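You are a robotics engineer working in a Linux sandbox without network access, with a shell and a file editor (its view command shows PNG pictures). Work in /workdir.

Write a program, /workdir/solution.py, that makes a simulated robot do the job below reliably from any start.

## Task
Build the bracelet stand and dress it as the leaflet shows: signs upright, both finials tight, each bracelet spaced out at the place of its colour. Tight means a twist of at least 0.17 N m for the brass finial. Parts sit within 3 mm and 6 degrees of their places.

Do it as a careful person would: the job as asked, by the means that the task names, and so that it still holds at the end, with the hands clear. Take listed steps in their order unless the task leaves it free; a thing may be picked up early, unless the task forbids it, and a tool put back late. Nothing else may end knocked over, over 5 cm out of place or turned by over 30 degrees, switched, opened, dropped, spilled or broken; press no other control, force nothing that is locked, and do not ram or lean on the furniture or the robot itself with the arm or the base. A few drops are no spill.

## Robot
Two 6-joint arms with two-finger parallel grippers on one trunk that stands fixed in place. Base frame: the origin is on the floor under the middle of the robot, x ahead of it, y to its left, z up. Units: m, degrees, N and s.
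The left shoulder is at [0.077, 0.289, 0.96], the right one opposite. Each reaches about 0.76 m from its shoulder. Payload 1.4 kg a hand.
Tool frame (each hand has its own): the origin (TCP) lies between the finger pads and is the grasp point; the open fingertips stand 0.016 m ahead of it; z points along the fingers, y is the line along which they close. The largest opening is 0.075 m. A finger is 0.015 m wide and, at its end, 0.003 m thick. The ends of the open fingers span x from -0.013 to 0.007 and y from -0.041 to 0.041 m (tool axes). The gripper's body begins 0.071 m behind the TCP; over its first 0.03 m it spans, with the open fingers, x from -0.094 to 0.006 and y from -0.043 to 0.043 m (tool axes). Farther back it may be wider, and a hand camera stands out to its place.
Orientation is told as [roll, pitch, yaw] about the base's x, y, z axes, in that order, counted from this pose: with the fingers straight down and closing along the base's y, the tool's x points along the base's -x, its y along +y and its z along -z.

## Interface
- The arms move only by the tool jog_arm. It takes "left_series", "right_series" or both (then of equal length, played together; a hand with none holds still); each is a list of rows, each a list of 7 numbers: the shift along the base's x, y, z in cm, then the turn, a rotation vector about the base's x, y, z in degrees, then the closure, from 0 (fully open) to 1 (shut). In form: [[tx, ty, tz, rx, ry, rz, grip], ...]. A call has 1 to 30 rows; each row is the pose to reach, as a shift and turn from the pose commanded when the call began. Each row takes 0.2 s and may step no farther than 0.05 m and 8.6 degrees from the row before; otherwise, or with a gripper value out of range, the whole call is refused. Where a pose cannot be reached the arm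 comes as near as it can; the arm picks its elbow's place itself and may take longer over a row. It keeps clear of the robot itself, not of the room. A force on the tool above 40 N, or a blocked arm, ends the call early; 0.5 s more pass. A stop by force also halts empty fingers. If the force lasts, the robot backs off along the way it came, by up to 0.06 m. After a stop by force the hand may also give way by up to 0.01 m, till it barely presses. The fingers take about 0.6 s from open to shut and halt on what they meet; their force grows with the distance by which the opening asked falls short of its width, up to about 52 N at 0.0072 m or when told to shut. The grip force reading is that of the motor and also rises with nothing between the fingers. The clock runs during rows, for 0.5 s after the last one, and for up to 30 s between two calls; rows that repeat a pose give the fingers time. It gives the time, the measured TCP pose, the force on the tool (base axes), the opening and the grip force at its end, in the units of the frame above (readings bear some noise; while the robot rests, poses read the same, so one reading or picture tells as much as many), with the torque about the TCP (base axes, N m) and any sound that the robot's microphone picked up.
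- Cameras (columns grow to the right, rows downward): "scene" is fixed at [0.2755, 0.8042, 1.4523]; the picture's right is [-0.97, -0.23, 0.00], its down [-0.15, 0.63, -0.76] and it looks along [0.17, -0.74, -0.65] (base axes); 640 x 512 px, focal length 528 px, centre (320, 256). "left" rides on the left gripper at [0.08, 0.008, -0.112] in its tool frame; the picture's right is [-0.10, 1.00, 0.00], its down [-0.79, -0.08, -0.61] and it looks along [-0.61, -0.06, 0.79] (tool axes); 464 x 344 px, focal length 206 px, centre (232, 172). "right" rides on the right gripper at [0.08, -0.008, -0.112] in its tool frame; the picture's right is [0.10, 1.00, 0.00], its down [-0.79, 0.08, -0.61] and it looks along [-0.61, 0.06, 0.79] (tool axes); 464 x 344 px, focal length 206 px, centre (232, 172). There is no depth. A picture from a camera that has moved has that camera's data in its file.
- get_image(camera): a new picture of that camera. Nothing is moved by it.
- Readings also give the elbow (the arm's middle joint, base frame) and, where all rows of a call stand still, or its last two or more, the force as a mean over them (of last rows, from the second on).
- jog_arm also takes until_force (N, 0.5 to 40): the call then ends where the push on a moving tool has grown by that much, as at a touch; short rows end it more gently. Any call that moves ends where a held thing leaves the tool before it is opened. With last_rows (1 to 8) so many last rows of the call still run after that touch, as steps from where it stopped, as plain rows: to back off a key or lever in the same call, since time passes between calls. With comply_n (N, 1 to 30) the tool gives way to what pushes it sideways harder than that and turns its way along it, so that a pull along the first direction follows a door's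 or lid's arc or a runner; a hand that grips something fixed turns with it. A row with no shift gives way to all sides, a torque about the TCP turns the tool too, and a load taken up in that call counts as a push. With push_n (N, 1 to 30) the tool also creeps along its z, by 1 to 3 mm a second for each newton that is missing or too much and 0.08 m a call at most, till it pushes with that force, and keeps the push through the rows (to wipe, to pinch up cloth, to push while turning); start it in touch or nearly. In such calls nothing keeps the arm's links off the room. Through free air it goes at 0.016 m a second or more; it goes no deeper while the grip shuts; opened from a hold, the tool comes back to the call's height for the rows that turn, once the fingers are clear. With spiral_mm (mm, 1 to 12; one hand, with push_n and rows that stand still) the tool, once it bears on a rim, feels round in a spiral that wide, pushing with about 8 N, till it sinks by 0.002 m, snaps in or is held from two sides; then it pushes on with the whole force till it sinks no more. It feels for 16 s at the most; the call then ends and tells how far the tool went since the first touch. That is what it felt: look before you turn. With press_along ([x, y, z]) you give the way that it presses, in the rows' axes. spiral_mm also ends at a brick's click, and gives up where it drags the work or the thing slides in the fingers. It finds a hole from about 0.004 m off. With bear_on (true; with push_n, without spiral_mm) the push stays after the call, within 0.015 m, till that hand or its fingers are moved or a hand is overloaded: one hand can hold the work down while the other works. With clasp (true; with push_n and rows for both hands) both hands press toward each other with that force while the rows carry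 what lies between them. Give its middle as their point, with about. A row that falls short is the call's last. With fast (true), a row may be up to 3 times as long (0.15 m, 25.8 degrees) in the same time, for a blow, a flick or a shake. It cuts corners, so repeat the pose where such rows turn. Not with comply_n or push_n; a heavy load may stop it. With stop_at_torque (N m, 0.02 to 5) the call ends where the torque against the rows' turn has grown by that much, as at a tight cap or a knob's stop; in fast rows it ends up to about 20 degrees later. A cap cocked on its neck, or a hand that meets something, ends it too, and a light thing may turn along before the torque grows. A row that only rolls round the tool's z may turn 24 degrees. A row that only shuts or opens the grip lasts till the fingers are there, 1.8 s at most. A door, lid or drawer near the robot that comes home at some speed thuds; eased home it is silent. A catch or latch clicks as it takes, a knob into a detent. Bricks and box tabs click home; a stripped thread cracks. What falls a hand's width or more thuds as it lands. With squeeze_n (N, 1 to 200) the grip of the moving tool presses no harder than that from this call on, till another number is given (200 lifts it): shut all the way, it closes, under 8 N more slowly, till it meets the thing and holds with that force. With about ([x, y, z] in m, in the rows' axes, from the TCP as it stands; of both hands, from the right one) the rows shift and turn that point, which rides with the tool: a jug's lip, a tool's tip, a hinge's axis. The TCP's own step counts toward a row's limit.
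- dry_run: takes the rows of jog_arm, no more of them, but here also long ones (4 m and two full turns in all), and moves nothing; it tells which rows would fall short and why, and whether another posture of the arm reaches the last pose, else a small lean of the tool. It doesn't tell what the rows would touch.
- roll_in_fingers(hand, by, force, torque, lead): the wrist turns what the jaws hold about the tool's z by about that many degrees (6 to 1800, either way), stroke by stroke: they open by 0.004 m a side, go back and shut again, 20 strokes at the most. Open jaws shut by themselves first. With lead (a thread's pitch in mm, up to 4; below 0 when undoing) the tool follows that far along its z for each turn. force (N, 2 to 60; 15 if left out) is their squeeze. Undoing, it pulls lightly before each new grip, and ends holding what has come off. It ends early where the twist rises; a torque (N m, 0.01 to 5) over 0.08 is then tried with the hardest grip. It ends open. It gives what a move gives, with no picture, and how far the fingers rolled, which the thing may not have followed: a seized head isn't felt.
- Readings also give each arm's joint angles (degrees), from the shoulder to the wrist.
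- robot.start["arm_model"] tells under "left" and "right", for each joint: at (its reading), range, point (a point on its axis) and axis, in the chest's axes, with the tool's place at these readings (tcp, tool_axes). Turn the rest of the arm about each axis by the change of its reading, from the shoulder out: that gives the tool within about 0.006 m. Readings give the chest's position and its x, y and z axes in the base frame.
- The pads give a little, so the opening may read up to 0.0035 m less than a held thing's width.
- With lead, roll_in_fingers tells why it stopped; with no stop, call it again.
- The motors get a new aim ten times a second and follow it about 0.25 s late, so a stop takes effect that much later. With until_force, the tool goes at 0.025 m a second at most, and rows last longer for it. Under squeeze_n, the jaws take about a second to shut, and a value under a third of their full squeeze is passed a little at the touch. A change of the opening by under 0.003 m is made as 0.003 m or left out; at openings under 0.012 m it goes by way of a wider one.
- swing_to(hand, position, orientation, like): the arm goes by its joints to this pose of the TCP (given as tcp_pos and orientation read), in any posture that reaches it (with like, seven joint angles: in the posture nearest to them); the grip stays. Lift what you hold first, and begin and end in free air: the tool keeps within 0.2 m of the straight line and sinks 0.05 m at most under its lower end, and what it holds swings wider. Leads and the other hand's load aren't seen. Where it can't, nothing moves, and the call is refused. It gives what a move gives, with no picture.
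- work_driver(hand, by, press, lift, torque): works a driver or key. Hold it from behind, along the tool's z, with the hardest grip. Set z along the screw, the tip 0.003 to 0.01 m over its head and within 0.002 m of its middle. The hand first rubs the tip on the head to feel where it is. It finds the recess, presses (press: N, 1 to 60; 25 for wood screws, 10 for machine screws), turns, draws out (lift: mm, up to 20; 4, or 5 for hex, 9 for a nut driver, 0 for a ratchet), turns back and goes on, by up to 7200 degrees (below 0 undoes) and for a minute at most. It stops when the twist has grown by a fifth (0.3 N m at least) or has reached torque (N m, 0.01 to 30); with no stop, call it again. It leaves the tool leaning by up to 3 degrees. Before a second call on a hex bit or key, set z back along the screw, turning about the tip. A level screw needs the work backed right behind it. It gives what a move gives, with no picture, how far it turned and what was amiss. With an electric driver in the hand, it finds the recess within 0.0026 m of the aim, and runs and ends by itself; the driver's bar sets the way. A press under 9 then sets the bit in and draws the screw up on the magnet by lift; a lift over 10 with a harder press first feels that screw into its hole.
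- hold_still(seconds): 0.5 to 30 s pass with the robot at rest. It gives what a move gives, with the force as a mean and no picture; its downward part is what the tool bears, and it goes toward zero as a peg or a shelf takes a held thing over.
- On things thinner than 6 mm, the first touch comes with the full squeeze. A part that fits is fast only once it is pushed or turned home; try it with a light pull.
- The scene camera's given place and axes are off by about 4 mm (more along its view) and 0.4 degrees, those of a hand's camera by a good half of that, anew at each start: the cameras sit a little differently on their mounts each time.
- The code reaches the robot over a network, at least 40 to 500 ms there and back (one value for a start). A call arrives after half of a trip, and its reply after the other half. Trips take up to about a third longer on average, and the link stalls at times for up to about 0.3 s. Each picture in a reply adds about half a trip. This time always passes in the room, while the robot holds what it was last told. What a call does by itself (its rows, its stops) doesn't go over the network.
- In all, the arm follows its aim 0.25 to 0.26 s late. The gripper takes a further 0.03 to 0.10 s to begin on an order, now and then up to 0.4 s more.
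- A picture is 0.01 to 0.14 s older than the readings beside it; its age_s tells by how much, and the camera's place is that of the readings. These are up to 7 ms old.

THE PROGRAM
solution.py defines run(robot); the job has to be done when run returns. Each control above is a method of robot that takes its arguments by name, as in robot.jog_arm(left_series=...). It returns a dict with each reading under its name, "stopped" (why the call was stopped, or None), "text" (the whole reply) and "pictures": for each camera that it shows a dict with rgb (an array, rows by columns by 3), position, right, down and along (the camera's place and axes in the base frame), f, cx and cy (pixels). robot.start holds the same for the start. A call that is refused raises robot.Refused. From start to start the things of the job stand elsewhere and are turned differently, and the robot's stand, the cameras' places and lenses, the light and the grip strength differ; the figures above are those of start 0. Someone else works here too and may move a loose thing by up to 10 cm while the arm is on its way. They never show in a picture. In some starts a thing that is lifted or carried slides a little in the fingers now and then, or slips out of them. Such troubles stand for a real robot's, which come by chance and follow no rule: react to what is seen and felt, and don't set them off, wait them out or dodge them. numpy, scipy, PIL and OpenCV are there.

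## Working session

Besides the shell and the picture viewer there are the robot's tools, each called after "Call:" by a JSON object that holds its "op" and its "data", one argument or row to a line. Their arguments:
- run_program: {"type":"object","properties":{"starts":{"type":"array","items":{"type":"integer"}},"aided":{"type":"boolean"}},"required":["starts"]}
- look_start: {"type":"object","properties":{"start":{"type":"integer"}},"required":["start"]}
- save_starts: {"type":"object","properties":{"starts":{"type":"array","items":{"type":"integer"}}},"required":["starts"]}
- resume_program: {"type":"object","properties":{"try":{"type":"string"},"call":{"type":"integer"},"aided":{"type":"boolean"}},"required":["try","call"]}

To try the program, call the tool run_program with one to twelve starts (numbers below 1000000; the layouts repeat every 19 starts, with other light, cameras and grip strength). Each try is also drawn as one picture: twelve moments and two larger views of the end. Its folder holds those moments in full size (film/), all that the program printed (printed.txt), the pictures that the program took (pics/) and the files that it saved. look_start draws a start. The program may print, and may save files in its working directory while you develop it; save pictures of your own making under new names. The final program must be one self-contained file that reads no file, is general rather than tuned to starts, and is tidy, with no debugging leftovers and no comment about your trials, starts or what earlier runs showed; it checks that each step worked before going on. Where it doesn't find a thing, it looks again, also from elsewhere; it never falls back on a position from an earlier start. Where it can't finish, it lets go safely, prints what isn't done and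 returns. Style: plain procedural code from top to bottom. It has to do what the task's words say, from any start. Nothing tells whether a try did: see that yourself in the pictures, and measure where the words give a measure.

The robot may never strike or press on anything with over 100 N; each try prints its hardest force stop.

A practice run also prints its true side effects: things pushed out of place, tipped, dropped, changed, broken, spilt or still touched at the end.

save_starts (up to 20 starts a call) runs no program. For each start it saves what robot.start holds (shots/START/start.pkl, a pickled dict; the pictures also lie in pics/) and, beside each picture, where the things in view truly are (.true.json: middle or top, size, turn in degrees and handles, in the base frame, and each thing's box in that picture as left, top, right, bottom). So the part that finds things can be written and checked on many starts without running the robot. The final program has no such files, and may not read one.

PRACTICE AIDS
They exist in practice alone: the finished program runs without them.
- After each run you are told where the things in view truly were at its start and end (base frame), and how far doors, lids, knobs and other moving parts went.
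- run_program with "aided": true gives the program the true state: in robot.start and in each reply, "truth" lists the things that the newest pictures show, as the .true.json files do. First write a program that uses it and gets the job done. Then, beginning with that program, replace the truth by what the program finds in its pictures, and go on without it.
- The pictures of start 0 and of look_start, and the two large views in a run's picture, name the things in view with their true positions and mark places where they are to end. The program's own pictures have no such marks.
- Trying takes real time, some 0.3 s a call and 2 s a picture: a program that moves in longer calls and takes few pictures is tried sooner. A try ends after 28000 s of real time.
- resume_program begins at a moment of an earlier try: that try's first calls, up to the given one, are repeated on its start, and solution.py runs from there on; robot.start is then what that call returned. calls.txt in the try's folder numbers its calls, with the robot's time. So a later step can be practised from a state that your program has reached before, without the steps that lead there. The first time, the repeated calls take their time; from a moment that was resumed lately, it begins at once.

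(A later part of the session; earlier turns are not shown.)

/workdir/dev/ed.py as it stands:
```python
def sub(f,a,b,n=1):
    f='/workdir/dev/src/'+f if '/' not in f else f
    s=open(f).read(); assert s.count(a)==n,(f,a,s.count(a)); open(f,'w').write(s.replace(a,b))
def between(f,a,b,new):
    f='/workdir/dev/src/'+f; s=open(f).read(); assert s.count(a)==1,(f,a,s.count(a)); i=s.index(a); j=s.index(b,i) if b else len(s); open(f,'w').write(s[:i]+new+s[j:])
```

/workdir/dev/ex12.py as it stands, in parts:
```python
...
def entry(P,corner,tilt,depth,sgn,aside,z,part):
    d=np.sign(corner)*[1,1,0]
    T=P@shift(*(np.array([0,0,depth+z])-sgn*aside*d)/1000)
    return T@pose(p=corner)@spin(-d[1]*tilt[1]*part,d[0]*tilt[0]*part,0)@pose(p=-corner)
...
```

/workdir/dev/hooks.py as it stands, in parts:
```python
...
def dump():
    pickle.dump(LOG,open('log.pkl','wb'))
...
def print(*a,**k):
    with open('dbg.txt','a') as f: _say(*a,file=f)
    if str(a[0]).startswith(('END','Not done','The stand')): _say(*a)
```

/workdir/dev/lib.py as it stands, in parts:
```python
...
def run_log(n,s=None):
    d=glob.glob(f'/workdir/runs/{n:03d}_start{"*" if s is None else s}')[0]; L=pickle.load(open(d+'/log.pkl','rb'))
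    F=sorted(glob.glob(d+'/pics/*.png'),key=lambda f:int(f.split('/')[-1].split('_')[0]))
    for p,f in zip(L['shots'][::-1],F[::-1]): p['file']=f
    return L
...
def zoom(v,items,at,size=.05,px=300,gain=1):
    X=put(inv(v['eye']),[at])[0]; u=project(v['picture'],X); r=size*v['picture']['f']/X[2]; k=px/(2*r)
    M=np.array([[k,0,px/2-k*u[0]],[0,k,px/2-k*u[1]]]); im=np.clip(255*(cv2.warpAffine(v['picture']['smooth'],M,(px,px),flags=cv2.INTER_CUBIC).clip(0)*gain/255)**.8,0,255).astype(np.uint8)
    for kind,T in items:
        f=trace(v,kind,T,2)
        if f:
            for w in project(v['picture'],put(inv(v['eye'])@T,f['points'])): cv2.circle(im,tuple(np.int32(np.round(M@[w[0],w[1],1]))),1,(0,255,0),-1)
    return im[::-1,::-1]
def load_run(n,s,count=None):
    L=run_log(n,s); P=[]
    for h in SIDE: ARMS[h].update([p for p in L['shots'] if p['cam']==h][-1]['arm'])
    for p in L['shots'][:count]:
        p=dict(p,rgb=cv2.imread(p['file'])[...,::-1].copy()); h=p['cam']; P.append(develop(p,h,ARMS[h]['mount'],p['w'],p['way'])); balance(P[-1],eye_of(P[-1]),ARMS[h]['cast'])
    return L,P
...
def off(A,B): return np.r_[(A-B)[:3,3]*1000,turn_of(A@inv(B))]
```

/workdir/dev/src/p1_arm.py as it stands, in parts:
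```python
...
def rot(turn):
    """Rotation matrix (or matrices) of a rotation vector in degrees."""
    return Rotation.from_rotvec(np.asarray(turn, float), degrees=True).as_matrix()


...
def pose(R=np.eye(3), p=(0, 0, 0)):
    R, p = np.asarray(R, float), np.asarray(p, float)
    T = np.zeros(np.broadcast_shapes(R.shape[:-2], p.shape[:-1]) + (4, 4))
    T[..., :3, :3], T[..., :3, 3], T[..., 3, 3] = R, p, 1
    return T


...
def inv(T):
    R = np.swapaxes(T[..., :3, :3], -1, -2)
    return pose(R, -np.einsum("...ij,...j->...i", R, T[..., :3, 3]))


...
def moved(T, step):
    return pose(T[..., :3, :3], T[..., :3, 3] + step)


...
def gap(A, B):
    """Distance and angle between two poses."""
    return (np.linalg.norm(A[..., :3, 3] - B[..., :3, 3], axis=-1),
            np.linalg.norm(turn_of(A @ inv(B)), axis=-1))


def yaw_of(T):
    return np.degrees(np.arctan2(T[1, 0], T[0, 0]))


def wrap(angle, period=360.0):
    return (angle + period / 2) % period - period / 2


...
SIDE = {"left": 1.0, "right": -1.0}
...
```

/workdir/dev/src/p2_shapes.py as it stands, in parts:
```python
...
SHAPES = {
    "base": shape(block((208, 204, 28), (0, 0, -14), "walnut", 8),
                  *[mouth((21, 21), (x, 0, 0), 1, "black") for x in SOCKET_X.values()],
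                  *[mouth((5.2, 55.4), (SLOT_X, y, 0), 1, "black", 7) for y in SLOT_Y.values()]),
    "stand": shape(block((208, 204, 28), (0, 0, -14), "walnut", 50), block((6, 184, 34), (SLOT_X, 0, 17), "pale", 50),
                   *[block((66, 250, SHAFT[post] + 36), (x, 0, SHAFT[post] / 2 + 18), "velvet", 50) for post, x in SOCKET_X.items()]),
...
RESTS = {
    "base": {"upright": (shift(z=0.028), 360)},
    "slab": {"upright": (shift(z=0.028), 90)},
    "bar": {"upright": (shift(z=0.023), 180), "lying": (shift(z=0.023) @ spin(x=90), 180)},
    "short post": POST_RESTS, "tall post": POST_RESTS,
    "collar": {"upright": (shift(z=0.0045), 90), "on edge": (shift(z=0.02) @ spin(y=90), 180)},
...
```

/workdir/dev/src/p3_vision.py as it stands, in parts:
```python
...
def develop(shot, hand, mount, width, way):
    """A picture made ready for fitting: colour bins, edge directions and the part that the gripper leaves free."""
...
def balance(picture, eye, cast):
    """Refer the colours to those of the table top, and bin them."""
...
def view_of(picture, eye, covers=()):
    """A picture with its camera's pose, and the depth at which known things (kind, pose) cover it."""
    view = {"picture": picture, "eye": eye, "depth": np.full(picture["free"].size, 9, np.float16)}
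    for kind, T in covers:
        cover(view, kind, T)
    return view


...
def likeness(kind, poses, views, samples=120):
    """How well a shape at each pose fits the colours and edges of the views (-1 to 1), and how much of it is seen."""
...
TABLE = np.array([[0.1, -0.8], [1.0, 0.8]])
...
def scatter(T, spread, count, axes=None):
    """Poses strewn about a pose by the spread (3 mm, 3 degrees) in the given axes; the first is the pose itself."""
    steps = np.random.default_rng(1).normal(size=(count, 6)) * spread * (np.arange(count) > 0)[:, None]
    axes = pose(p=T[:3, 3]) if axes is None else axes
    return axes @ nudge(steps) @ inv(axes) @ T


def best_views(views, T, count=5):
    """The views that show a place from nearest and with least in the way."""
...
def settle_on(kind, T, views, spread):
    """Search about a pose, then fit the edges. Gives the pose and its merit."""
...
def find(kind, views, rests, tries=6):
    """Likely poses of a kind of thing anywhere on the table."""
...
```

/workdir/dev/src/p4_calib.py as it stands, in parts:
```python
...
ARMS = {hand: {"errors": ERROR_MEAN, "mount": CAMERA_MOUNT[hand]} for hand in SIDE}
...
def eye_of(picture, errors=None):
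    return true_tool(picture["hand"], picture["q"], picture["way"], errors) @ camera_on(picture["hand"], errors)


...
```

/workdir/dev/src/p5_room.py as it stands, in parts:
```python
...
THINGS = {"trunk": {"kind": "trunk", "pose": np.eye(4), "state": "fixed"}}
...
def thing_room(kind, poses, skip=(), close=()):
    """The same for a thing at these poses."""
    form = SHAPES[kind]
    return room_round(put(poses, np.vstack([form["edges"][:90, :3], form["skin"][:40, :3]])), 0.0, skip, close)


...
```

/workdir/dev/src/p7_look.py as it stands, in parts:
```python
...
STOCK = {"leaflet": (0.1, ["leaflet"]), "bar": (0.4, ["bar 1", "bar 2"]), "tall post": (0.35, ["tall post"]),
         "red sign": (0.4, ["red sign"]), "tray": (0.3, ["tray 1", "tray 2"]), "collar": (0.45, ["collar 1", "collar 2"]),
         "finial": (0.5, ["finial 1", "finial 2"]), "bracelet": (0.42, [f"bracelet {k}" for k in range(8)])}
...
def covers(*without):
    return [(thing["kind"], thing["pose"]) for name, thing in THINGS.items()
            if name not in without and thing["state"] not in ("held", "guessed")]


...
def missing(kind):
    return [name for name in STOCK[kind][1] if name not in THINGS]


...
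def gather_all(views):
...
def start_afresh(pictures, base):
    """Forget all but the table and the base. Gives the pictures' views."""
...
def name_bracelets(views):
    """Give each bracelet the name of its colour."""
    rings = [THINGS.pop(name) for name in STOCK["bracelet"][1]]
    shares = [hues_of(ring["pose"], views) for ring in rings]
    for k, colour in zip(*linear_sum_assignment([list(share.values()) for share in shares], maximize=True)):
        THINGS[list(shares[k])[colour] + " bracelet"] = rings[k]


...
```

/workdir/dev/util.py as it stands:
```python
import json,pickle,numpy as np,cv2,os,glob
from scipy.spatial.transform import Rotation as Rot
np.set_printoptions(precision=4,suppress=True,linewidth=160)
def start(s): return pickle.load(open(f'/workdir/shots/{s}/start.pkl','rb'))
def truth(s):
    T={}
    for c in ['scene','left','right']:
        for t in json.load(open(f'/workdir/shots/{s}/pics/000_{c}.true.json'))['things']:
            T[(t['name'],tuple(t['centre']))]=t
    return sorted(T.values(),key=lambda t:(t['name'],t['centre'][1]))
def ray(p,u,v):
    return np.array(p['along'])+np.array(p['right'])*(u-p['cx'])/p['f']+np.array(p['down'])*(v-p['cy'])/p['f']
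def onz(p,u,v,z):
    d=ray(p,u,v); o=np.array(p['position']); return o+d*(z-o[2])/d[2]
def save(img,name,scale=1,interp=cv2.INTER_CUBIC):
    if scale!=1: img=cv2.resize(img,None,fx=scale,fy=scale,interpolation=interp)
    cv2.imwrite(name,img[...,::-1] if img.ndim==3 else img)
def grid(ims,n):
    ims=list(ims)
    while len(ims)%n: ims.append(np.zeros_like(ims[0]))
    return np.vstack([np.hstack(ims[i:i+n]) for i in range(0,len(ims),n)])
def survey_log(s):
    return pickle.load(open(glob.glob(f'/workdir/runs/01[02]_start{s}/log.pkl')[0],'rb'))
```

Call:
{"op": "run_program", "data": {
  "starts": [21,22,32,40,41,44,47],
  "aided": true
}}

```text
start 21: the program ran to its end; ended at 427 s after 152 calls; force stops 0; side effects: none; picture: runs/059_start21/film.png
truly, at the start (base frame, m): weighted stand base middle [0.457, -0.031, 0.754], turned 83.0 degrees; short oak post middle [0.505, 0.2, 0.809], turned -90.0 degrees; square brass collar middle [0.694, 0.235, 0.744], turned -108.0 degrees; velvet bar middle [0.627, 0.359, 0.763], turned -171.0 degrees; tall oak post middle [0.505, 0.26, 0.852], turned -90.0 degrees; square brass collar middle [0.547, 0.467, 0.744], turned -67.0 degrees; velvet bar middle [0.402, -0.306, 0.763], turned -90.0 degrees; sign plate middle [0.51, -0.245, 0.773], turned -90.0 degrees; sign plate middle [0.55, -0.245, 0.773], turned -90.0 degrees; sign plate middle [0.47, -0.245, 0.773], turned -90.0 degrees; wide laced bracelet middle [0.346, -0.324, 0.772], turned 0.0 degrees; wide laced bracelet middle [0.337, 0.153, 0.75], turned -175.0 degrees; wide laced bracelet middle [0.377, 0.34, 0.778], turned -86.0 degrees; wide laced bracelet middle [0.26, -0.148, 0.75], turned 33.0 degrees; wide laced bracelet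 middle [0.242, 0.155, 0.75], turned 82.0 degrees; wide laced bracelet middle [0.24, 0.404, 0.75], turned 161.0 degrees
truly, at the end (base frame, m): weighted stand base middle [0.457, -0.031, 0.754], turned 83.0 degrees; short oak post middle [0.505, 0.2, 0.809], turned -90.0 degrees; square brass collar middle [0.694, 0.235, 0.744], turned -108.0 degrees; velvet bar middle [0.627, 0.359, 0.763], turned -171.0 degrees; tall oak post middle [0.505, 0.26, 0.852], turned -90.0 degrees; square brass collar middle [0.547, 0.467, 0.744], turned -67.0 degrees; velvet bar middle [0.402, -0.306, 0.763], turned -90.0 degrees; sign plate middle [0.51, -0.245, 0.773], turned -90.0 degrees; sign plate middle [0.55, -0.245, 0.773], turned -90.0 degrees; sign plate middle [0.47, -0.245, 0.773], turned -90.0 degrees; wide laced bracelet middle [0.346, -0.324, 0.772], turned 0.0 degrees; wide laced bracelet middle [0.337, 0.153, 0.75], turned -175.0 degrees; wide laced bracelet middle [0.377, 0.34, 0.778], turned -86.0 degrees; wide laced bracelet middle [0.26, -0.148, 0.75], turned 33.0 degrees; wide laced bracelet middle [0.242, 0.155, 0.75], turned 82.0 degrees; wide laced bracelet middle [0.24, 0.404, 0.75], turned 161.0 degrees
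Not done: black sign, red sign, cream sign, tall post, short post, collar, collar, bar, bar, finial, finial, yellow bracelet, teal bracelet, purple bracelet, orange bracelet, white bracelet, red bracelet, blue bracelet, green bracelet
END calls 152 cpu 68

start 22: the program ran to its end; ended at 381 s after 146 calls; force stops 0; side effects: none; picture: runs/059_start22/film.png
truly, at the start (base frame, m): weighted stand base middle [0.553, 0.125, 0.754], turned 0.0 degrees; short oak post middle [0.605, 0.35, 0.809], turned -90.0 degrees; square brass collar middle [0.724, 0.613, 0.744], turned 103.0 degrees; velvet bar middle [0.424, 0.28, 0.763], turned 0.0 degrees; tall oak post middle [0.605, 0.41, 0.852], turned -90.0 degrees; square brass collar middle [0.652, 0.275, 0.744], turned 32.0 degrees; velvet bar middle [0.492, -0.127, 0.763], turned -91.0 degrees; sign plate middle [0.61, -0.095, 0.773], turned -90.0 degrees; sign plate middle [0.65, -0.095, 0.773], turned -90.0 degrees; sign plate middle [0.57, -0.095, 0.773], turned -90.0 degrees; wide laced bracelet middle [0.385, -0.174, 0.778], turned -90.0 degrees; wide laced bracelet middle [0.362, 0.362, 0.778], turned -92.0 degrees; wide laced bracelet middle [0.537, 0.439, 0.772], turned 26.0 degrees; wide laced bracelet middle [0.355, 0.064, 0.75], turned 12.0 degrees; wide laced bracelet middle [0.363, 0.409, 0.778], turned -92.0 degrees; wide laced bracelet middle [0.438, 0.598, 0.75], turned 164.0 degrees
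truly, at the end (base frame, m): weighted stand base middle [0.553, 0.125, 0.754], turned 0.0 degrees; short oak post middle [0.605, 0.35, 0.809], turned -90.0 degrees; square brass collar middle [0.724, 0.613, 0.744], turned 103.0 degrees; velvet bar middle [0.424, 0.28, 0.763], turned 0.0 degrees; tall oak post middle [0.605, 0.41, 0.852], turned -90.0 degrees; square brass collar middle [0.652, 0.275, 0.744], turned 32.0 degrees; velvet bar middle [0.492, -0.127, 0.763], turned -91.0 degrees; sign plate middle [0.61, -0.095, 0.773], turned -90.0 degrees; sign plate middle [0.65, -0.095, 0.773], turned -90.0 degrees; sign plate middle [0.57, -0.095, 0.773], turned -90.0 degrees; wide laced bracelet middle [0.362, 0.362, 0.778], turned -92.0 degrees; wide laced bracelet middle [0.537, 0.439, 0.772], turned 26.0 degrees; wide laced bracelet middle [0.355, 0.064, 0.75], turned 12.0 degrees; wide laced bracelet middle [0.363, 0.409, 0.778], turned -92.0 degrees; wide laced bracelet middle [0.438, 0.598, 0.75], turned 164.0 degrees; wide laced bracelet middle [0.385, -0.222, 0.778], turned -90.0 degrees
Not done: black sign, red sign, cream sign, tall post, short post, collar, collar, bar, bar, finial, finial, yellow bracelet, teal bracelet, purple bracelet, orange bracelet, white bracelet, red bracelet, blue bracelet, green bracelet
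END calls 146 cpu 47

start 32: the program ran to its end; ended at 340 s after 140 calls; force stops 0; side effects: none; picture: runs/059_start32/film.png
truly, at the start (base frame, m): weighted stand base middle [0.398, 0.117, 0.754], turned 104.0 degrees; short oak post middle [0.555, 0.3, 0.809], turned -90.0 degrees; square brass collar middle [0.725, 0.489, 0.744], turned -170.0 degrees; velvet bar middle [0.643, 0.275, 0.763], turned -97.0 degrees; tall oak post middle [0.555, 0.36, 0.852], turned -90.0 degrees; square brass collar middle [0.482, 0.308, 0.744], turned 173.0 degrees; velvet bar middle [0.444, -0.348, 0.763], turned -73.0 degrees; sign plate middle [0.56, -0.145, 0.773], turned -90.0 degrees; sign plate middle [0.6, -0.145, 0.773], turned -90.0 degrees; sign plate middle [0.52, -0.145, 0.773], turned -90.0 degrees; wide laced bracelet middle [0.326, -0.207, 0.778], turned -92.0 degrees; wide laced bracelet middle [0.41, 0.319, 0.75], turned -15.0 degrees; wide laced bracelet middle [0.458, 0.42, 0.75], turned 91.0 degrees; wide laced bracelet middle [0.441, -0.107, 0.75], turned 97.0 degrees; wide laced bracelet middle [0.263, 0.407, 0.75], turned -179.0 degrees; wide laced bracelet middle [0.31, 0.581, 0.75], turned 10.0 degrees
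truly, at the end (base frame, m): weighted stand base middle [0.398, 0.117, 0.754], turned 104.0 degrees; short oak post middle [0.555, 0.3, 0.809], turned -90.0 degrees; square brass collar middle [0.725, 0.489, 0.744], turned -170.0 degrees; velvet bar middle [0.643, 0.275, 0.763], turned -97.0 degrees; tall oak post middle [0.555, 0.36, 0.852], turned -90.0 degrees; square brass collar middle [0.482, 0.308, 0.744], turned 173.0 degrees; velvet bar middle [0.444, -0.348, 0.763], turned -73.0 degrees; sign plate middle [0.56, -0.145, 0.773], turned -90.0 degrees; sign plate middle [0.6, -0.145, 0.773], turned -90.0 degrees; sign plate middle [0.52, -0.145, 0.773], turned -90.0 degrees; wide laced bracelet middle [0.326, -0.207, 0.778], turned -92.0 degrees; wide laced bracelet middle [0.41, 0.319, 0.75], turned -15.0 degrees; wide laced bracelet middle [0.458, 0.42, 0.75], turned 91.0 degrees; wide laced bracelet middle [0.441, -0.107, 0.75], turned 97.0 degrees; wide laced bracelet middle [0.263, 0.407, 0.75], turned -179.0 degrees; wide laced bracelet middle [0.31, 0.581, 0.75], turned 10.0 degrees
Not done: black sign, red sign, cream sign, tall post, short post, collar, collar, bar, bar, finial, finial, yellow bracelet, teal bracelet, purple bracelet, orange bracelet, white bracelet, red bracelet, blue bracelet, green bracelet
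END calls 140 cpu 47

start 40: the program ran to its end; ended at 410 s after 143 calls; force stops 0; side effects: none; picture: runs/059_start40/film.png
truly, at the start (base frame, m): weighted stand base middle [0.457, -0.031, 0.754], turned 83.0 degrees; short oak post middle [0.505, 0.2, 0.809], turned -90.0 degrees; square brass collar middle [0.694, 0.235, 0.744], turned -108.0 degrees; velvet bar middle [0.627, 0.359, 0.763], turned -171.0 degrees; tall oak post middle [0.505, 0.26, 0.852], turned -90.0 degrees; square brass collar middle [0.547, 0.467, 0.744], turned -67.0 degrees; velvet bar middle [0.402, -0.306, 0.763], turned -90.0 degrees; sign plate middle [0.51, -0.245, 0.773], turned -90.0 degrees; sign plate middle [0.55, -0.245, 0.773], turned -90.0 degrees; sign plate middle [0.47, -0.245, 0.773], turned -90.0 degrees; wide laced bracelet middle [0.346, -0.324, 0.772], turned 0.0 degrees; wide laced bracelet middle [0.337, 0.153, 0.75], turned -175.0 degrees; wide laced bracelet middle [0.377, 0.34, 0.778], turned -86.0 degrees; wide laced bracelet middle [0.26, -0.148, 0.75], turned 33.0 degrees; wide laced bracelet middle [0.242, 0.155, 0.75], turned 82.0 degrees; wide laced bracelet middle [0.24, 0.404, 0.75], turned 161.0 degrees
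truly, at the end (base frame, m): weighted stand base middle [0.457, -0.031, 0.754], turned 83.0 degrees; short oak post middle [0.505, 0.2, 0.809], turned -90.0 degrees; square brass collar middle [0.694, 0.235, 0.744], turned -108.0 degrees; velvet bar middle [0.627, 0.359, 0.763], turned -171.0 degrees; tall oak post middle [0.505, 0.26, 0.852], turned -90.0 degrees; square brass collar middle [0.547, 0.467, 0.744], turned -67.0 degrees; velvet bar middle [0.402, -0.306, 0.763], turned -90.0 degrees; sign plate middle [0.51, -0.245, 0.773], turned -90.0 degrees; sign plate middle [0.55, -0.245, 0.773], turned -90.0 degrees; sign plate middle [0.47, -0.245, 0.773], turned -90.0 degrees; wide laced bracelet middle [0.346, -0.324, 0.772], turned 0.0 degrees; wide laced bracelet middle [0.337, 0.153, 0.75], turned -175.0 degrees; wide laced bracelet middle [0.377, 0.34, 0.778], turned -86.0 degrees; wide laced bracelet middle [0.26, -0.148, 0.75], turned 33.0 degrees; wide laced bracelet middle [0.242, 0.155, 0.75], turned 82.0 degrees; wide laced bracelet middle [0.24, 0.404, 0.75], turned 161.0 degrees
Not done: black sign, red sign, cream sign, tall post, short post, collar, collar, bar, bar, finial, finial, yellow bracelet, teal bracelet, purple bracelet, orange bracelet, white bracelet, red bracelet, blue bracelet, green bracelet
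END calls 143 cpu 46

start 41: the program ran to its end; ended at 438 s after 149 calls; force stops 0; side effects: none; picture: runs/059_start41/film.png
truly, at the start (base frame, m): weighted stand base middle [0.553, 0.125, 0.754], turned 0.0 degrees; short oak post middle [0.605, 0.35, 0.809], turned -90.0 degrees; square brass collar middle [0.724, 0.613, 0.744], turned 103.0 degrees; velvet bar middle [0.424, 0.28, 0.763], turned 0.0 degrees; tall oak post middle [0.605, 0.41, 0.852], turned -90.0 degrees; square brass collar middle [0.652, 0.275, 0.744], turned 32.0 degrees; velvet bar middle [0.492, -0.127, 0.763], turned -91.0 degrees; sign plate middle [0.61, -0.095, 0.773], turned -90.0 degrees; sign plate middle [0.65, -0.095, 0.773], turned -90.0 degrees; sign plate middle [0.57, -0.095, 0.773], turned -90.0 degrees; wide laced bracelet middle [0.385, -0.174, 0.778], turned -90.0 degrees; wide laced bracelet middle [0.362, 0.362, 0.778], turned -92.0 degrees; wide laced bracelet middle [0.537, 0.439, 0.772], turned 26.0 degrees; wide laced bracelet middle [0.355, 0.064, 0.75], turned 12.0 degrees; wide laced bracelet middle [0.363, 0.409, 0.778], turned -92.0 degrees; wide laced bracelet middle [0.438, 0.598, 0.75], turned 164.0 degrees
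truly, at the end (base frame, m): weighted stand base middle [0.553, 0.125, 0.754], turned 0.0 degrees; short oak post middle [0.605, 0.35, 0.809], turned -90.0 degrees; square brass collar middle [0.724, 0.613, 0.744], turned 103.0 degrees; velvet bar middle [0.424, 0.28, 0.763], turned 0.0 degrees; tall oak post middle [0.605, 0.41, 0.852], turned -90.0 degrees; square brass collar middle [0.652, 0.275, 0.744], turned 32.0 degrees; velvet bar middle [0.492, -0.127, 0.763], turned -91.0 degrees; wide laced bracelet middle [0.385, -0.174, 0.778], turned -90.0 degrees; wide laced bracelet middle [0.362, 0.362, 0.778], turned -92.0 degrees; wide laced bracelet middle [0.537, 0.439, 0.772], turned 26.0 degrees; wide laced bracelet middle [0.355, 0.064, 0.75], turned 12.0 degrees; wide laced bracelet middle [0.363, 0.409, 0.778], turned -92.0 degrees; wide laced bracelet middle [0.438, 0.598, 0.75], turned 164.0 degrees; wide laced bracelet middle [0.385, -0.126, 0.778], turned -90.0 degrees; wide laced bracelet middle [0.385, -0.222, 0.778], turned -90.0 degrees; brass finial middle [0.56, -0.251, 0.751], turned 28.0 degrees
Not done: black sign, red sign, cream sign, tall post, short post, collar, collar, bar, bar, finial, finial, yellow bracelet, teal bracelet, purple bracelet, orange bracelet, white bracelet, red bracelet, blue bracelet, green bracelet
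END calls 149 cpu 50

start 44: the program ran to its end; ended at 403 s after 149 calls; force stops 0; side effects: none; picture: runs/059_start44/film.png
truly, at the start (base frame, m): weighted stand base middle [0.547, 0.094, 0.754], turned 177.0 degrees; short oak post middle [0.555, 0.3, 0.809], turned -90.0 degrees; square brass collar middle [0.493, 0.637, 0.744], turned -112.0 degrees; velvet bar middle [0.471, 0.376, 0.763], turned 94.0 degrees; tall oak post middle [0.555, 0.36, 0.852], turned -90.0 degrees; square brass collar middle [0.651, 0.461, 0.744], turned 35.0 degrees; velvet bar middle [0.445, -0.198, 0.763], turned -93.0 degrees; sign plate middle [0.56, -0.145, 0.773], turned -90.0 degrees; sign plate middle [0.6, -0.145, 0.773], turned -90.0 degrees; sign plate middle [0.52, -0.145, 0.773], turned -90.0 degrees; wide laced bracelet middle [0.358, -0.207, 0.778], turned -85.0 degrees; wide laced bracelet middle [0.341, 0.193, 0.778], turned -92.0 degrees; wide laced bracelet middle [0.345, 0.289, 0.778], turned -92.0 degrees; wide laced bracelet middle [0.329, 0.04, 0.75], turned -153.0 degrees; wide laced bracelet middle [0.343, 0.241, 0.778], turned -92.0 degrees; wide laced bracelet middle [0.36, 0.464, 0.75], turned -140.0 degrees
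truly, at the end (base frame, m): weighted stand base middle [0.547, 0.094, 0.754], turned 177.0 degrees; short oak post middle [0.555, 0.3, 0.809], turned -90.0 degrees; square brass collar middle [0.493, 0.637, 0.744], turned -112.0 degrees; velvet bar middle [0.471, 0.376, 0.763], turned 94.0 degrees; tall oak post middle [0.555, 0.36, 0.852], turned -90.0 degrees; square brass collar middle [0.651, 0.461, 0.744], turned 35.0 degrees; velvet bar middle [0.445, -0.198, 0.763], turned -93.0 degrees; sign plate middle [0.56, -0.145, 0.773], turned -90.0 degrees; sign plate middle [0.6, -0.145, 0.773], turned -90.0 degrees; sign plate middle [0.52, -0.145, 0.773], turned -90.0 degrees; wide laced bracelet middle [0.358, -0.207, 0.778], turned -85.0 degrees; wide laced bracelet middle [0.341, 0.193, 0.778], turned -92.0 degrees; wide laced bracelet middle [0.345, 0.289, 0.778], turned -92.0 degrees; wide laced bracelet middle [0.329, 0.04, 0.75], turned -153.0 degrees; wide laced bracelet middle [0.343, 0.241, 0.778], turned -92.0 degrees; wide laced bracelet middle [0.36, 0.464, 0.75], turned -140.0 degrees
Not done: black sign, red sign, cream sign, tall post, short post, collar, collar, bar, bar, finial, finial, yellow bracelet, teal bracelet, purple bracelet, orange bracelet, white bracelet, red bracelet, blue bracelet, green bracelet
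END calls 149 cpu 50

start 47: the program ran to its end; ended at 367 s after 143 calls; force stops 0; side effects: none; picture: runs/059_start47/film.png
truly, at the start (base frame, m): weighted stand base middle [0.321, 0.006, 0.754], turned -24.0 degrees; short oak post middle [0.455, 0.2, 0.809], turned -90.0 degrees; square brass collar middle [0.538, 0.313, 0.744], turned -162.0 degrees; velvet bar middle [0.371, 0.417, 0.763], turned -109.0 degrees; tall oak post middle [0.455, 0.26, 0.852], turned -90.0 degrees; square brass collar middle [0.345, 0.211, 0.744], turned 115.0 degrees; velvet bar middle [0.54, -0.187, 0.763], turned 91.0 degrees; sign plate middle [0.46, -0.245, 0.773], turned -90.0 degrees; sign plate middle [0.5, -0.245, 0.773], turned -90.0 degrees; sign plate middle [0.42, -0.245, 0.773], turned -90.0 degrees; wide laced bracelet middle [0.295, -0.277, 0.778], turned -89.0 degrees; wide laced bracelet middle [0.207, 0.22, 0.778], turned -94.0 degrees; wide laced bracelet middle [0.214, 0.316, 0.778], turned -94.0 degrees; wide laced bracelet middle [0.203, -0.281, 0.772], turned -21.0 degrees; wide laced bracelet middle [0.211, 0.268, 0.778], turned -94.0 degrees; wide laced bracelet middle [0.239, 0.474, 0.75], turned 7.0 degrees
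truly, at the end (base frame, m): weighted stand base middle [0.321, 0.006, 0.754], turned -24.0 degrees; short oak post middle [0.455, 0.2, 0.809], turned -90.0 degrees; square brass collar middle [0.538, 0.313, 0.744], turned -162.0 degrees; velvet bar middle [0.371, 0.417, 0.763], turned -109.0 degrees; tall oak post middle [0.455, 0.26, 0.852], turned -90.0 degrees; square brass collar middle [0.345, 0.211, 0.744], turned 115.0 degrees; velvet bar middle [0.54, -0.187, 0.763], turned 91.0 degrees; sign plate middle [0.46, -0.245, 0.773], turned -90.0 degrees; sign plate middle [0.5, -0.245, 0.773], turned -90.0 degrees; sign plate middle [0.42, -0.245, 0.773], turned -90.0 degrees; wide laced bracelet middle [0.295, -0.277, 0.778], turned -89.0 degrees; wide laced bracelet middle [0.207, 0.22, 0.778], turned -94.0 degrees; wide laced bracelet middle [0.214, 0.316, 0.778], turned -94.0 degrees; wide laced bracelet middle [0.203, -0.281, 0.772], turned -21.0 degrees; wide laced bracelet middle [0.211, 0.268, 0.778], turned -94.0 degrees; wide laced bracelet middle [0.239, 0.474, 0.75], turned 7.0 degrees
Not done: black sign, red sign, cream sign, tall post, short post, collar, collar, bar, bar, finial, finial, yellow bracelet, teal bracelet, purple bracelet, orange bracelet, white bracelet, red bracelet, blue bracelet, green bracelet
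END calls 143 cpu 46
```

```bash
cd /workdir/dev; export OMP_NUM_THREADS=1 OPENBLAS_NUM_THREADS=1; python cmpw.py 59; grep -h follow ../runs/059*/dbg.txt; cat ../runs/059*/dbg.txt | grep ACC | awk '{k=$3; if($3=="tall"||$3=="red")k=$3 $4; print k, $(NF-2)}' | sort | awk '{a[$1]=a[$1]" "$2} END{for(k in a)print k,a[k]}'
```

```text
21 2 shots 65 base [ 0.9 -0.7 -0.1] [] follow 1 [] []
22 3 shots 62 base [ 0.3 -0.4 -0.1] ['tall post 10mm 10°', 'short post 2mm 10°', 'holder 5mm 10°'] follow 0 ['62 bracelet 6 0.55 need 0.52', '62 bracelet 7 0.53 need 0.52', '62 collar 2 0.49 need 0.45'] []
32 13 shots 61 base [-0.4 -0.1 -0. ] ['leaflet 105mm 3°', 'tray 1 22mm 0°'] follow 0 [] []
40 2 shots 62 base [ 0.3  0.1 -0. ] [] follow 0 [] []
41 3 shots 62 base [-0.6 -0.4 -0. ] [] follow 0 ['62 bracelet 7 0.53 need 0.52'] []
44 6 shots 62 base [ 0.4 -0.1 -0.1] ['white bracelet 2mm 8°'] follow 0 ['62 bracelet 7 0.45 need 0.42'] []
47 9 shots 62 base [-0.5 -0.5 -0. ] ['green bracelet 2mm 8°', 'orange bracelet 2mm 8°'] follow 0 ['40 tall post 0.36 need 0.35', '62 tall post 0.37 need 0.35', '62 bracelet 6 0.55 need 0.52'] []
  follow bracelet upright [0.340 -0.213 0.774] 3
redsign  0.47 0.49 0.50 0.51 0.56 0.56 0.58
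finial  0.65 0.65 0.66 0.67 0.67 0.68 0.70 0.70 0.70 0.70 0.71 0.71 0.72 0.72
leaflet  0.40 0.46 0.47 0.53 0.53 0.54 0.55 0.56 0.56 0.56 0.56 0.57 0.60 0.62
bracelet  0.45 0.52 0.53 0.53 0.55 0.55 0.56 0.56 0.57 0.57 0.57 0.57 0.57 0.59 0.59 0.60 0.60 0.60 0.62 0.62 0.62 0.63 0.63 0.63 0.64 0.66 0.66 0.66 0.66 0.67 0.68 0.69 0.69 0.70 0.70 0.73 0.73 0.73 0.75 0.75 0.76 0.78 0.79 0.79 0.79 0.79 0.80 0.80 0.81 0.81 0.82 0.82 0.83 0.84 0.85 0.86
tallpost  0.36 0.37 0.40 0.40 0.44 0.45 0.47 0.48 0.48 0.50 0.51 0.54 0.55 0.59
tray  0.34 0.55 0.61 0.62 0.62 0.63 0.67 0.67 0.67 0.70 0.70 0.72 0.76 0.76
collar  0.49 0.50 0.51 0.57 0.60 0.61 0.62 0.62 0.63 0.63 0.64 0.65 0.69 0.72
bar  0.45 0.51 0.52 0.52 0.56 0.59 0.61 0.62 0.62 0.62 0.65 0.65 0.65 0.65 0.67 0.67 0.67 0.67 0.68 0.69 0.69 0.69 0.70 0.70 0.71 0.71 0.71 0.74
```

```bash
cd /workdir/dev; export OMP_NUM_THREADS=1 OPENBLAS_NUM_THREADS=1; cat > t_lr3.py <<'E'
from lib import *
np.set_printoptions(precision=2,suppress=True,linewidth=220)
n,s=int(sys.argv[1]),int(sys.argv[2])
L,P=load_run(n,s); M=L['marks'][0][2]; THINGS.clear(); THINGS.update(M['things']); TABLE[:]=M['table']
for h in SIDE: ARMS[h].update(M['arms'][h])
W=pickle.load(open('worlds.pkl','rb'))[s%19][2]['things']; D=THINGS['base']['pose']@inv(W['base']['pose'])
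for name in sys.argv[3:]:
    t=THINGS[name]; kind=t['kind']
    V=[view_of(q,eye_of(q),covers(name,*(['holder'] if 0 else []))) for q in P]
    w=min((D@w['pose'] for w in W.values() if w['kind']==kind),key=lambda T:gap(T,t['pose'])[0])
    for lab,T in(('now',t['pose']),('stored',w)):
        B=best_views(V,T); T2,m=settle_on(kind,T,B,[1,1,0,0,0,1]); print(name,lab,T[:3,3]*1000,yaw_of(T),'merit %.2f'%m,off(T2,T))
    ax={'leaflet':1}.get(kind,0); d=np.arange(-.14,.141,.01) if kind=='leaflet' else np.arange(-.05,.051,.005)
    poses=moved(t['pose'],d[:,None]*t['pose'][:3,ax])
    for c in (5,12): print(sum(likeness(kind,poses,best_views(V,t['pose'],c))))
    print(sum(likeness(kind,poses,V)))
E
python t_lr3.py 59 32 leaflet "tray 1"; python t_lr3.py 59 22 "tall post" leaflet
```

```text
leaflet now [728.05  20.27 741.47] -3.222088309781171 merit 0.39 [-1.71 -1.23  0.02 -0.02  0.01 -0.28]
leaflet stored [736.96 125.03 741.51] -6.198650313758649 merit 0.35 [-3.43  1.24 -0.01  0.02 -0.01  0.13]
[0.31 0.4  0.44 0.72 0.67 0.63 0.59 0.48 0.53 0.54 0.54 0.53 0.61 0.64 0.73 0.63 0.57 0.55 0.6  0.54 0.48 0.55 0.76 0.91 0.79 0.83 0.84 0.76 0.74]
[0.21 0.27 0.33 0.44 0.5  0.53 0.49 0.44 0.4  0.38 0.42 0.44 0.43 0.44 0.53 0.51 0.53 0.47 0.49 0.47 0.46 0.5  0.68 0.82 0.83 0.82 0.8  0.68 0.66]
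[0.21 0.26 0.3  0.37 0.47 0.51 0.43 0.41 0.39 0.4  0.42 0.44 0.45 0.46 0.51 0.54 0.53 0.5  0.49 0.45 0.45 0.53 0.69 0.85 0.9  0.88 0.85 0.73 0.67]
tray 1 now [334.18 401.6  747.8 ] -89.7308309072614 merit 0.67 [ 0.09  0.09 -0.19  0.02 -0.03 -0.03]
tray 1 stored [333.64 423.95 747.93] 90.37741678221526 merit 0.46 [ 0.33 -0.64 -0.07 -0.13 -0.04  0.04]
[1.07 0.94 0.72 0.7  0.8  0.88 0.96 0.92 0.97 1.08 1.22 0.95 0.74 0.71 0.71 0.68 0.63 0.52 0.55 0.73 0.73]
[0.98 0.87 0.72 0.75 0.86 0.93 0.99 0.96 1.02 1.1  1.18 0.99 0.83 0.79 0.8  0.75 0.7  0.57 0.56 0.67 0.67]
[0.98 0.91 0.79 0.83 0.92 0.98 1.03 1.   1.05 1.12 1.17 1.01 0.85 0.81 0.76 0.69 0.63 0.51 0.5  0.55 0.57]
tall post now [618.69 402.67 746.  ] 168.94613938053828 merit 0.38 [-4.31  0.5   0.02 -0.05 -0.01  0.22]
tall post stored [608.8  405.68 745.76] 178.66001432506144 merit 0.65 [-0.45  0.52  0.15  0.15  0.02  0.94]
[-0.    0.    0.03  0.05  0.07  0.17  0.23  0.33  0.46  0.59  0.71  0.98  1.16  1.13  0.87  0.69  0.41  0.2   0.01 -0.14 -0.24]
[-0.43 -0.45 -0.43 -0.38 -0.34 -0.23 -0.12 -0.03  0.15  0.42  0.62  1.    1.26  1.11  0.69  0.37  0.07 -0.16 -0.32 -0.44 -0.53]
[-0.63 -0.62 -0.62 -0.6  -0.55 -0.46 -0.38 -0.3  -0.15  0.1   0.36  0.84  1.22  1.03  0.5   0.13 -0.18 -0.4  -0.53 -0.63 -0.72]
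leaflet now [742.14  62.32 742.15] 5.011583331398279 merit 0.53 [-0.52  0.29  0.04  0.02  0.01 -0.14]
leaflet stored [742.16  67.81 741.79] 5.005095554472091 merit 0.49 [-2.92 -1.99  0.04  0.04 -0.   -0.97]
[0.8  0.82 0.83 0.99 0.95 1.   0.94 0.95 0.97 0.9  0.99 1.02 1.06 1.13 1.14 1.1  1.03 0.88 0.84 0.83 0.82 0.86 0.9  0.92 0.85 0.81 0.76 0.75 0.77]
[0.73 0.74 0.8  0.92 0.89 0.91 0.87 0.85 0.83 0.8  0.86 0.98 1.03 1.13 1.16 1.13 1.06 0.93 0.86 0.85 0.85 0.9  0.95 0.97 0.89 0.86 0.8  0.76 0.76]
[0.59 0.64 0.67 0.81 0.8  0.81 0.76 0.7  0.71 0.66 0.76 0.84 0.94 1.12 1.21 1.13 0.99 0.84 0.77 0.75 0.72 0.74 0.79 0.82 0.78 0.77 0.73 0.68 0.64]
```

```bash
cd /workdir/dev; export OMP_NUM_THREADS=1 OPENBLAS_NUM_THREADS=1; python - <<'E'
from ed import *
f='p7_look.py'
between(f,'def gather(kind','def gather_bracelets','''def polish(kind, rest, T, views):
    """Search once more about a find, with more views and mostly along its length. Gives its merit, rest and pose."""
    size = 1000 * np.ptp(SHAPES[kind]["edges"][:, :2], axis=0)
    spread, near = np.r_[3 + size ** 2 / 2500, 0, 0, 0, min(500 / size.max(), 15)], best_views(views, T, 16)
    for part in (1, 1, 0.4, 0.15):
        poses = scatter(T, part * spread, 250, pose(rot([0, 0, yaw_of(T)]), T[:3, 3]))
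        T = poses[np.argmax(sum(likeness(kind, poses, near, 60)))]
    T, merit = settle_on(kind, T, best_views(views, T), [1.5, 1.5, 0.5, 0, 0, 1])
    return merit, rest, T


def gather(kind, views):
    if missing(kind):
        found = sorted(find(kind, views, ["upright"]), key=lambda entry: -entry[0])
        accept(kind, [polish(kind, rest, T, views) for _, rest, T in found[:2 * len(missing(kind)) + 1]], views)


''')
E
cat > replay2.py <<'E'
"""replay2.py RUN STARTS : gather_all on the recorded pictures with the run's calibration"""
exec(open('/workdir/dev/lib.py').read())
Ws=pickle.load(open('worlds.pkl','rb')); _accept=accept
def accept(kind,found,views,extra=0.):
    before=set(THINGS); r=_accept(kind,found,views,extra)
    for n in sorted(set(THINGS)-before):
        if kind!='bracelet': O.append('%s %.2f'%(n[:4],[m for m,_,T in found if T is THINGS[n]['pose']][0]))
    return r
for a in sys.argv[1:]:
    n,s=map(int,a.split(':')); L=run_log(n,s); cnt=min(62,len(L['shots'])); st=L['marks'][0][2] if L['marks'] else None
    for h in SIDE: ARMS[h].update(st['arms'][h] if st else [p for p in L['shots'] if p['cam']==h][-1]['arm'])
    P=[]
    for p in L['shots'][:cnt]:
        p=dict(p,rgb=cv2.imread(p['file'])[...,::-1].copy()); h=p['cam']; P.append(develop(p,h,ARMS[h]['mount'],p['w'],p['way'])); balance(P[-1],eye_of(P[-1]),ARMS[h]['cast'])
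    O=[]; t0=time.process_time(); V=start_afresh(P,(st['things'] if st else L['shots'][-1]['things'])['base']['pose']); gather_all(V)
    W=Ws[s%19][2]['things']; D=THINGS['base']['pose']@inv(W['base']['pose']); o=[]
    for n,t in THINGS.items():
        if n in('trunk','base','unknown'): continue
        e,w=min(((np.linalg.norm((t['pose']-D@w['pose'])[:2,3])*1000,w) for w in W.values() if w['kind']==t['kind']),key=lambda e:e[0])
        per=RESTS[t['kind']][t['rest']][1] if t['kind'] in RESTS else 180
        ang=abs(wrap(yaw_of(t['pose']@inv(D@w['pose'])),per)) if per>1 else 0
        if e>(25 if n=='leaflet' else 4) or ang>5: o.append('%s %.0fmm %.0f°'%(n,e,ang))
    print(a,'%.0fs'%(time.process_time()-t0),' '.join(O),'|',o,[n for k in STOCK for n in missing(k)],flush=True)
E
python replay2.py 58:22 59:22 59:32 59:47 > /tmp/a.txt & python replay2.py 59:21 59:40 59:41 59:44 > /tmp/b.txt; wait; cat /tmp/a.txt /tmp/b.txt
```

```text
58:22 27s leaf 0.57 bar  0.68 bar  0.68 tall 0.48 red  0.46 tray 0.67 tray 0.56 coll 0.61 coll 0.53 fini 0.66 fini 0.66 | [] []
59:22 28s leaf 0.57 bar  0.71 bar  0.70 tall 0.53 red  0.48 tray 0.68 tray 0.65 coll 0.64 coll 0.53 fini 0.70 fini 0.65 | ['collar 2 0mm 5°'] []
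59:32 28s leaf 0.41 bar  0.71 bar  0.43 tall 0.52 red  0.58 tray 0.68 tray 0.62 coll 0.57 coll 0.49 fini 0.69 fini 0.65 | ['leaflet 16mm 6°', 'tray 1 22mm 0°'] []
59:47 27s leaf 0.57 bar  0.66 bar  0.53 tall 0.55 red  0.51 tray 0.61 tray 0.56 coll 0.64 coll 0.64 fini 0.70 fini 0.68 | ['bracelet 4 2mm 8°', 'bracelet 5 4mm 1°', 'bracelet 6 2mm 8°', 'bracelet 7 2mm 6°'] []
59:21 44s leaf 0.58 bar  0.71 bar  0.51 tall 0.48 red  0.56 tray 0.70 tray 0.62 coll 0.64 coll 0.61 fini 0.72 fini 0.71 | ['tall post 5mm 0°', 'short post 4mm 0°', 'holder 5mm 0°'] ['bracelet 7']
59:40 28s leaf 0.61 bar  0.67 bar  0.65 tall 0.50 red  0.51 tray 0.77 tray 0.72 coll 0.72 coll 0.65 fini 0.69 fini 0.68 | [] []
59:41 32s leaf 0.62 bar  0.74 bar  0.68 tall 0.52 red  0.51 tray 0.77 tray 0.71 coll 0.69 coll 0.61 fini 0.70 fini 0.67 | [] []
59:44 29s leaf 0.58 bar  0.70 bar  0.64 tall 0.50 red  0.60 tray 0.70 coll 0.64 coll 0.61 fini 0.68 fini 0.66 | [] ['tray 2']
```

```bash
cd /workdir/dev; export OMP_NUM_THREADS=1 OPENBLAS_NUM_THREADS=1; python t_lr3.py 59 44 "tray 1" "tray 2"; cat > t_lr4.py <<'E'
from lib import *
n,s=59,44
L,P=load_run(n,s); M=L['marks'][0][2]; THINGS.clear(); THINGS.update(M['things']); TABLE[:]=M['table']
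for h in SIDE: ARMS[h].update(M['arms'][h])
T=THINGS.pop('tray 2')['pose']; V=[view_of(q,eye_of(q),covers()) for q in P]
F=find('tray',V,['upright']); print([(round(m,2),X[:3,3].round(3)) for m,r,X in F]); print([(round(m,2),X[:3,3].round(3)) for m,r,X in [polish('tray',r,X,V) for m,r,X in F]])
save(grid([zoom(v,[('tray',T)] if k%2 else [],T[:3,3],.16,300) for k,v in enumerate(best_views(V,T,8))],4),'/tmp/o.png')
E
rm -f /tmp/o.png; python t_lr4.py
```

```text
tray 1 now [354.54 267.82 747.84] 88.42259244341578 merit 0.70 [-0.01 -0.14 -0.12 -0.1   0.06  0.  ]
tray 1 stored [354.52 267.68 747.85] 88.26298402784252 merit 0.70 [ 0.03  0.09 -0.09 -0.14  0.08  0.13]
[0.61 0.69 0.5  0.43 0.48 0.5  0.6  0.74 0.77 0.99 1.27 1.13 0.75 0.61 0.48 0.44 0.55 0.49 0.53 0.74 0.81]
[0.59 0.65 0.5  0.43 0.47 0.49 0.62 0.75 0.78 0.99 1.26 1.1  0.76 0.62 0.5  0.42 0.55 0.49 0.52 0.73 0.76]
[0.35 0.4  0.32 0.23 0.29 0.35 0.49 0.62 0.7  0.95 1.18 1.11 0.8  0.66 0.52 0.44 0.54 0.49 0.51 0.71 0.74]
tray 2 now [ 364.67 -133.53  747.93] -84.75336770173202 merit 0.42 [ 0.28 -0.18 -0.19 -0.02 -0.02 -0.05]
tray 2 stored [ 364.7  -132.86  747.83] 95.39306695748077 merit 0.42 [ 0.21 -0.6  -0.18  0.02 -0.   -0.03]
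[0.33 0.37 0.31 0.3  0.29 0.32 0.3  0.28 0.35 0.55 0.65 0.6  0.52 0.47 0.53 0.6  0.62 0.6  0.76 0.96 1.04]
[0.24 0.22 0.18 0.15 0.15 0.17 0.17 0.14 0.23 0.39 0.52 0.44 0.37 0.36 0.41 0.47 0.48 0.55 0.69 0.92 1.05]
[0.15 0.13 0.1  0.07 0.11 0.12 0.14 0.13 0.19 0.36 0.49 0.42 0.36 0.35 0.39 0.48 0.52 0.56 0.71 0.93 1.06]
[(0.42, array([ 0.365, -0.134,  0.748])), (0.19, array([ 0.36 , -0.085,  0.748])), (0.07, array([ 0.362, -0.227,  0.748])), (0.12, array([ 0.365, -0.112,  0.748])), (-0.0, array([0.627, 0.759, 0.748])), (0.0, array([0.675, 0.759, 0.748]))]
[(0.66, array([ 0.37 , -0.181,  0.747])), (0.66, array([ 0.37 , -0.181,  0.747])), (0.13, array([ 0.383, -0.175,  0.748])), (0.35, array([ 0.371, -0.206,  0.748])), (0.16, array([0.532, 0.813, 0.749])), (0.19, array([0.629, 0.803, 0.75 ]))]
```

```bash
cd /workdir/dev; export OMP_NUM_THREADS=1 OPENBLAS_NUM_THREADS=1; python - <<'E'
from ed import *
between('p3_vision.py','    centres = np.array([thing["pose"][:3, 3] for name, thing in THINGS.items() if name not in skip])','def try_poses','''    others = [thing for name, thing in THINGS.items() if name not in skip]
    apart = np.linalg.norm(poses[..., None, :3, 3] - [other["pose"][:3, 3] for other in others], axis=-1)
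    least = [0.1 if kind == other["kind"] == "tray" else min(0.02, SHAPES[kind]["radius"]) for other in others]
    return (thing_room(kind, poses, ["table", *skip]) > -0.005) & (apart > least).all(-1)


''')
E
ls -d ../runs/01[678]_start* | tr '\n' ' '; python - <<'E'
import pickle
W=pickle.load(open('/workdir/dev/worlds.pkl','rb')); print({s:W[s][:2] for s in sorted(W)})
E
```

```text
../runs/016_start0 ../runs/016_start1 ../runs/016_start4 ../runs/016_start7 ../runs/016_start8 ../runs/016_start9 ../runs/017_start10 ../runs/017_start12 ../runs/017_start13 ../runs/017_start2 ../runs/017_start3 ../runs/017_start5 ../runs/017_start6 ../runs/018_start1 ../runs/018_start11 ../runs/018_start14 ../runs/018_start15 ../runs/018_start16 ../runs/018_start17 ../runs/018_start18 {0: (16, 142), 1: (18, 143), 2: (17, 145), 3: (17, 148), 4: (16, 145), 5: (17, 144), 6: (17, 145), 7: (16, 207), 8: (16, 144), 9: (16, 188), 10: (17, 147), 11: (18, 144), 12: (17, 146), 13: (17, 141), 14: (18, 142), 15: (18, 146), 16: (18, 149), 17: (18, 144), 18: (18, 144)}
```

```bash
cd /workdir/dev; export OMP_NUM_THREADS=1 OPENBLAS_NUM_THREADS=1; cat >> replay2.py <<'E'
    if s<19 and not any(map(missing,STOCK)):
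        del THINGS['unknown']; name_bracelets(V); pickle.dump({'things':THINGS,'table':TABLE,'arms':st['arms']},open(f'/tmp/neww{s}.pkl','wb'))
        print('   colours differ:',[n for n in THINGS if 'bracelet' in n and gap(THINGS[n]['pose'],D@W[n]['pose'])[0]>.02])
E
python replay2.py 59:44 16:0 18:1 17:2 17:3 16:4 17:5 17:6 16:7 16:8 > /tmp/a.txt & python replay2.py 16:9 17:10 18:11 17:12 17:13 18:14 18:15 18:16 18:17 18:18 > /tmp/b.txt; wait; cat /tmp/a.txt /tmp/b.txt | grep -v "differ: \[\]"
```

```text
59:44 28s leaf 0.58 bar  0.70 bar  0.64 tall 0.50 red  0.60 tray 0.70 tray 0.67 coll 0.64 coll 0.61 fini 0.68 fini 0.66 | ['tray 2 48mm 0°'] []
16:0 26s leaf 0.58 bar  0.71 bar  0.71 tall 0.59 red  0.58 tray 0.69 tray 0.68 coll 0.66 coll 0.61 fini 0.71 fini 0.67 | [] []
18:1 38s leaf 0.68 bar  0.70 bar  0.68 tall 0.60 red  0.58 tray 0.70 tray 0.65 coll 0.62 coll 0.61 fini 0.74 fini 0.67 | [] []
17:2 42s leaf 0.60 bar  0.69 bar  0.47 tall 0.50 red  0.54 tray 0.70 tray 0.69 coll 0.66 coll 0.65 fini 0.72 fini 0.71 | [] []
17:3 28s leaf 0.65 bar  0.72 bar  0.66 tall 0.43 red  0.52 tray 0.74 tray 0.66 coll 0.67 coll 0.60 fini 0.69 fini 0.65 | [] []
16:4 43s leaf 0.61 bar  0.72 bar  0.64 tall 0.42 red  0.57 tray 0.68 tray 0.49 coll 0.67 coll 0.62 fini 0.72 fini 0.70 | [] []
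17:5 29s leaf 0.62 bar  0.68 bar  0.66 tall 0.55 red  0.56 tray 0.68 tray 0.56 coll 0.58 coll 0.56 fini 0.71 fini 0.70 | [] []
17:6 29s leaf 0.56 bar  0.72 bar  0.65 tall 0.56 red  0.54 tray 0.69 tray 0.65 coll 0.64 coll 0.62 fini 0.68 fini 0.67 | ['tray 2 48mm 0°'] []
16:7 47s leaf 0.60 bar  0.67 bar  0.58 tall 0.53 red  0.47 tray 0.59 tray 0.55 coll 0.67 coll 0.62 fini 0.71 fini 0.70 | [] ['bracelet 7']
16:8 27s leaf 0.63 bar  0.71 bar  0.70 tall 0.61 red  0.61 tray 0.73 tray 0.69 coll 0.63 coll 0.62 fini 0.66 fini 0.65 | [] []
16:9 38s leaf 0.50 bar  0.67 bar  0.60 tall 0.49 red  0.52 tray 0.67 tray 0.64 coll 0.65 coll 0.64 fini 0.65 fini 0.63 | ['bracelet 2 2mm 5°'] []
17:10 27s leaf 0.49 bar  0.68 bar  0.66 tall 0.55 red  0.63 tray 0.69 tray 0.65 coll 0.68 coll 0.67 fini 0.72 fini 0.71 | ['tray 2 48mm 0°'] []
18:11 26s leaf 0.59 bar  0.63 bar  0.61 tall 0.52 red  0.63 tray 0.69 tray 0.65 coll 0.67 coll 0.62 fini 0.70 fini 0.70 | ['bracelet 6 5mm 4°'] []
17:12 30s leaf 0.60 bar  0.65 bar  0.65 tall 0.62 red  0.53 tray 0.69 tray 0.67 coll 0.61 coll 0.61 fini 0.70 fini 0.69 | ['tray 2 48mm 0°'] []
17:13 30s leaf 0.29 bar  0.69 tall 0.44 red  0.56 tray 0.55 coll 0.56 coll 0.49 fini 0.70 fini 0.66 | ['tray 1 22mm 0°'] ['bar 2', 'tray 2']
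18:14 43s leaf 0.58 bar  0.73 bar  0.68 tall 0.42 red  0.52 tray 0.67 tray 0.64 coll 0.64 coll 0.63 fini 0.70 fini 0.70 | [] []
18:15 28s leaf 0.50 bar  0.70 bar  0.64 tall 0.54 red  0.64 tray 0.74 tray 0.70 coll 0.68 coll 0.63 fini 0.69 fini 0.68 | [] []
18:16 30s leaf 0.59 bar  0.72 bar  0.68 tall 0.55 red  0.58 tray 0.74 tray 0.66 coll 0.64 coll 0.56 fini 0.70 fini 0.65 | [] []
18:17 27s leaf 0.62 bar  0.70 bar  0.70 tall 0.56 red  0.49 tray 0.64 tray 0.61 coll 0.68 coll 0.66 fini 0.70 fini 0.69 | [] []
18:18 29s leaf 0.63 bar  0.72 bar  0.66 tall 0.49 red  0.60 tray 0.56 tray 0.56 coll 0.67 coll 0.63 fini 0.71 fini 0.70 | [] []
```

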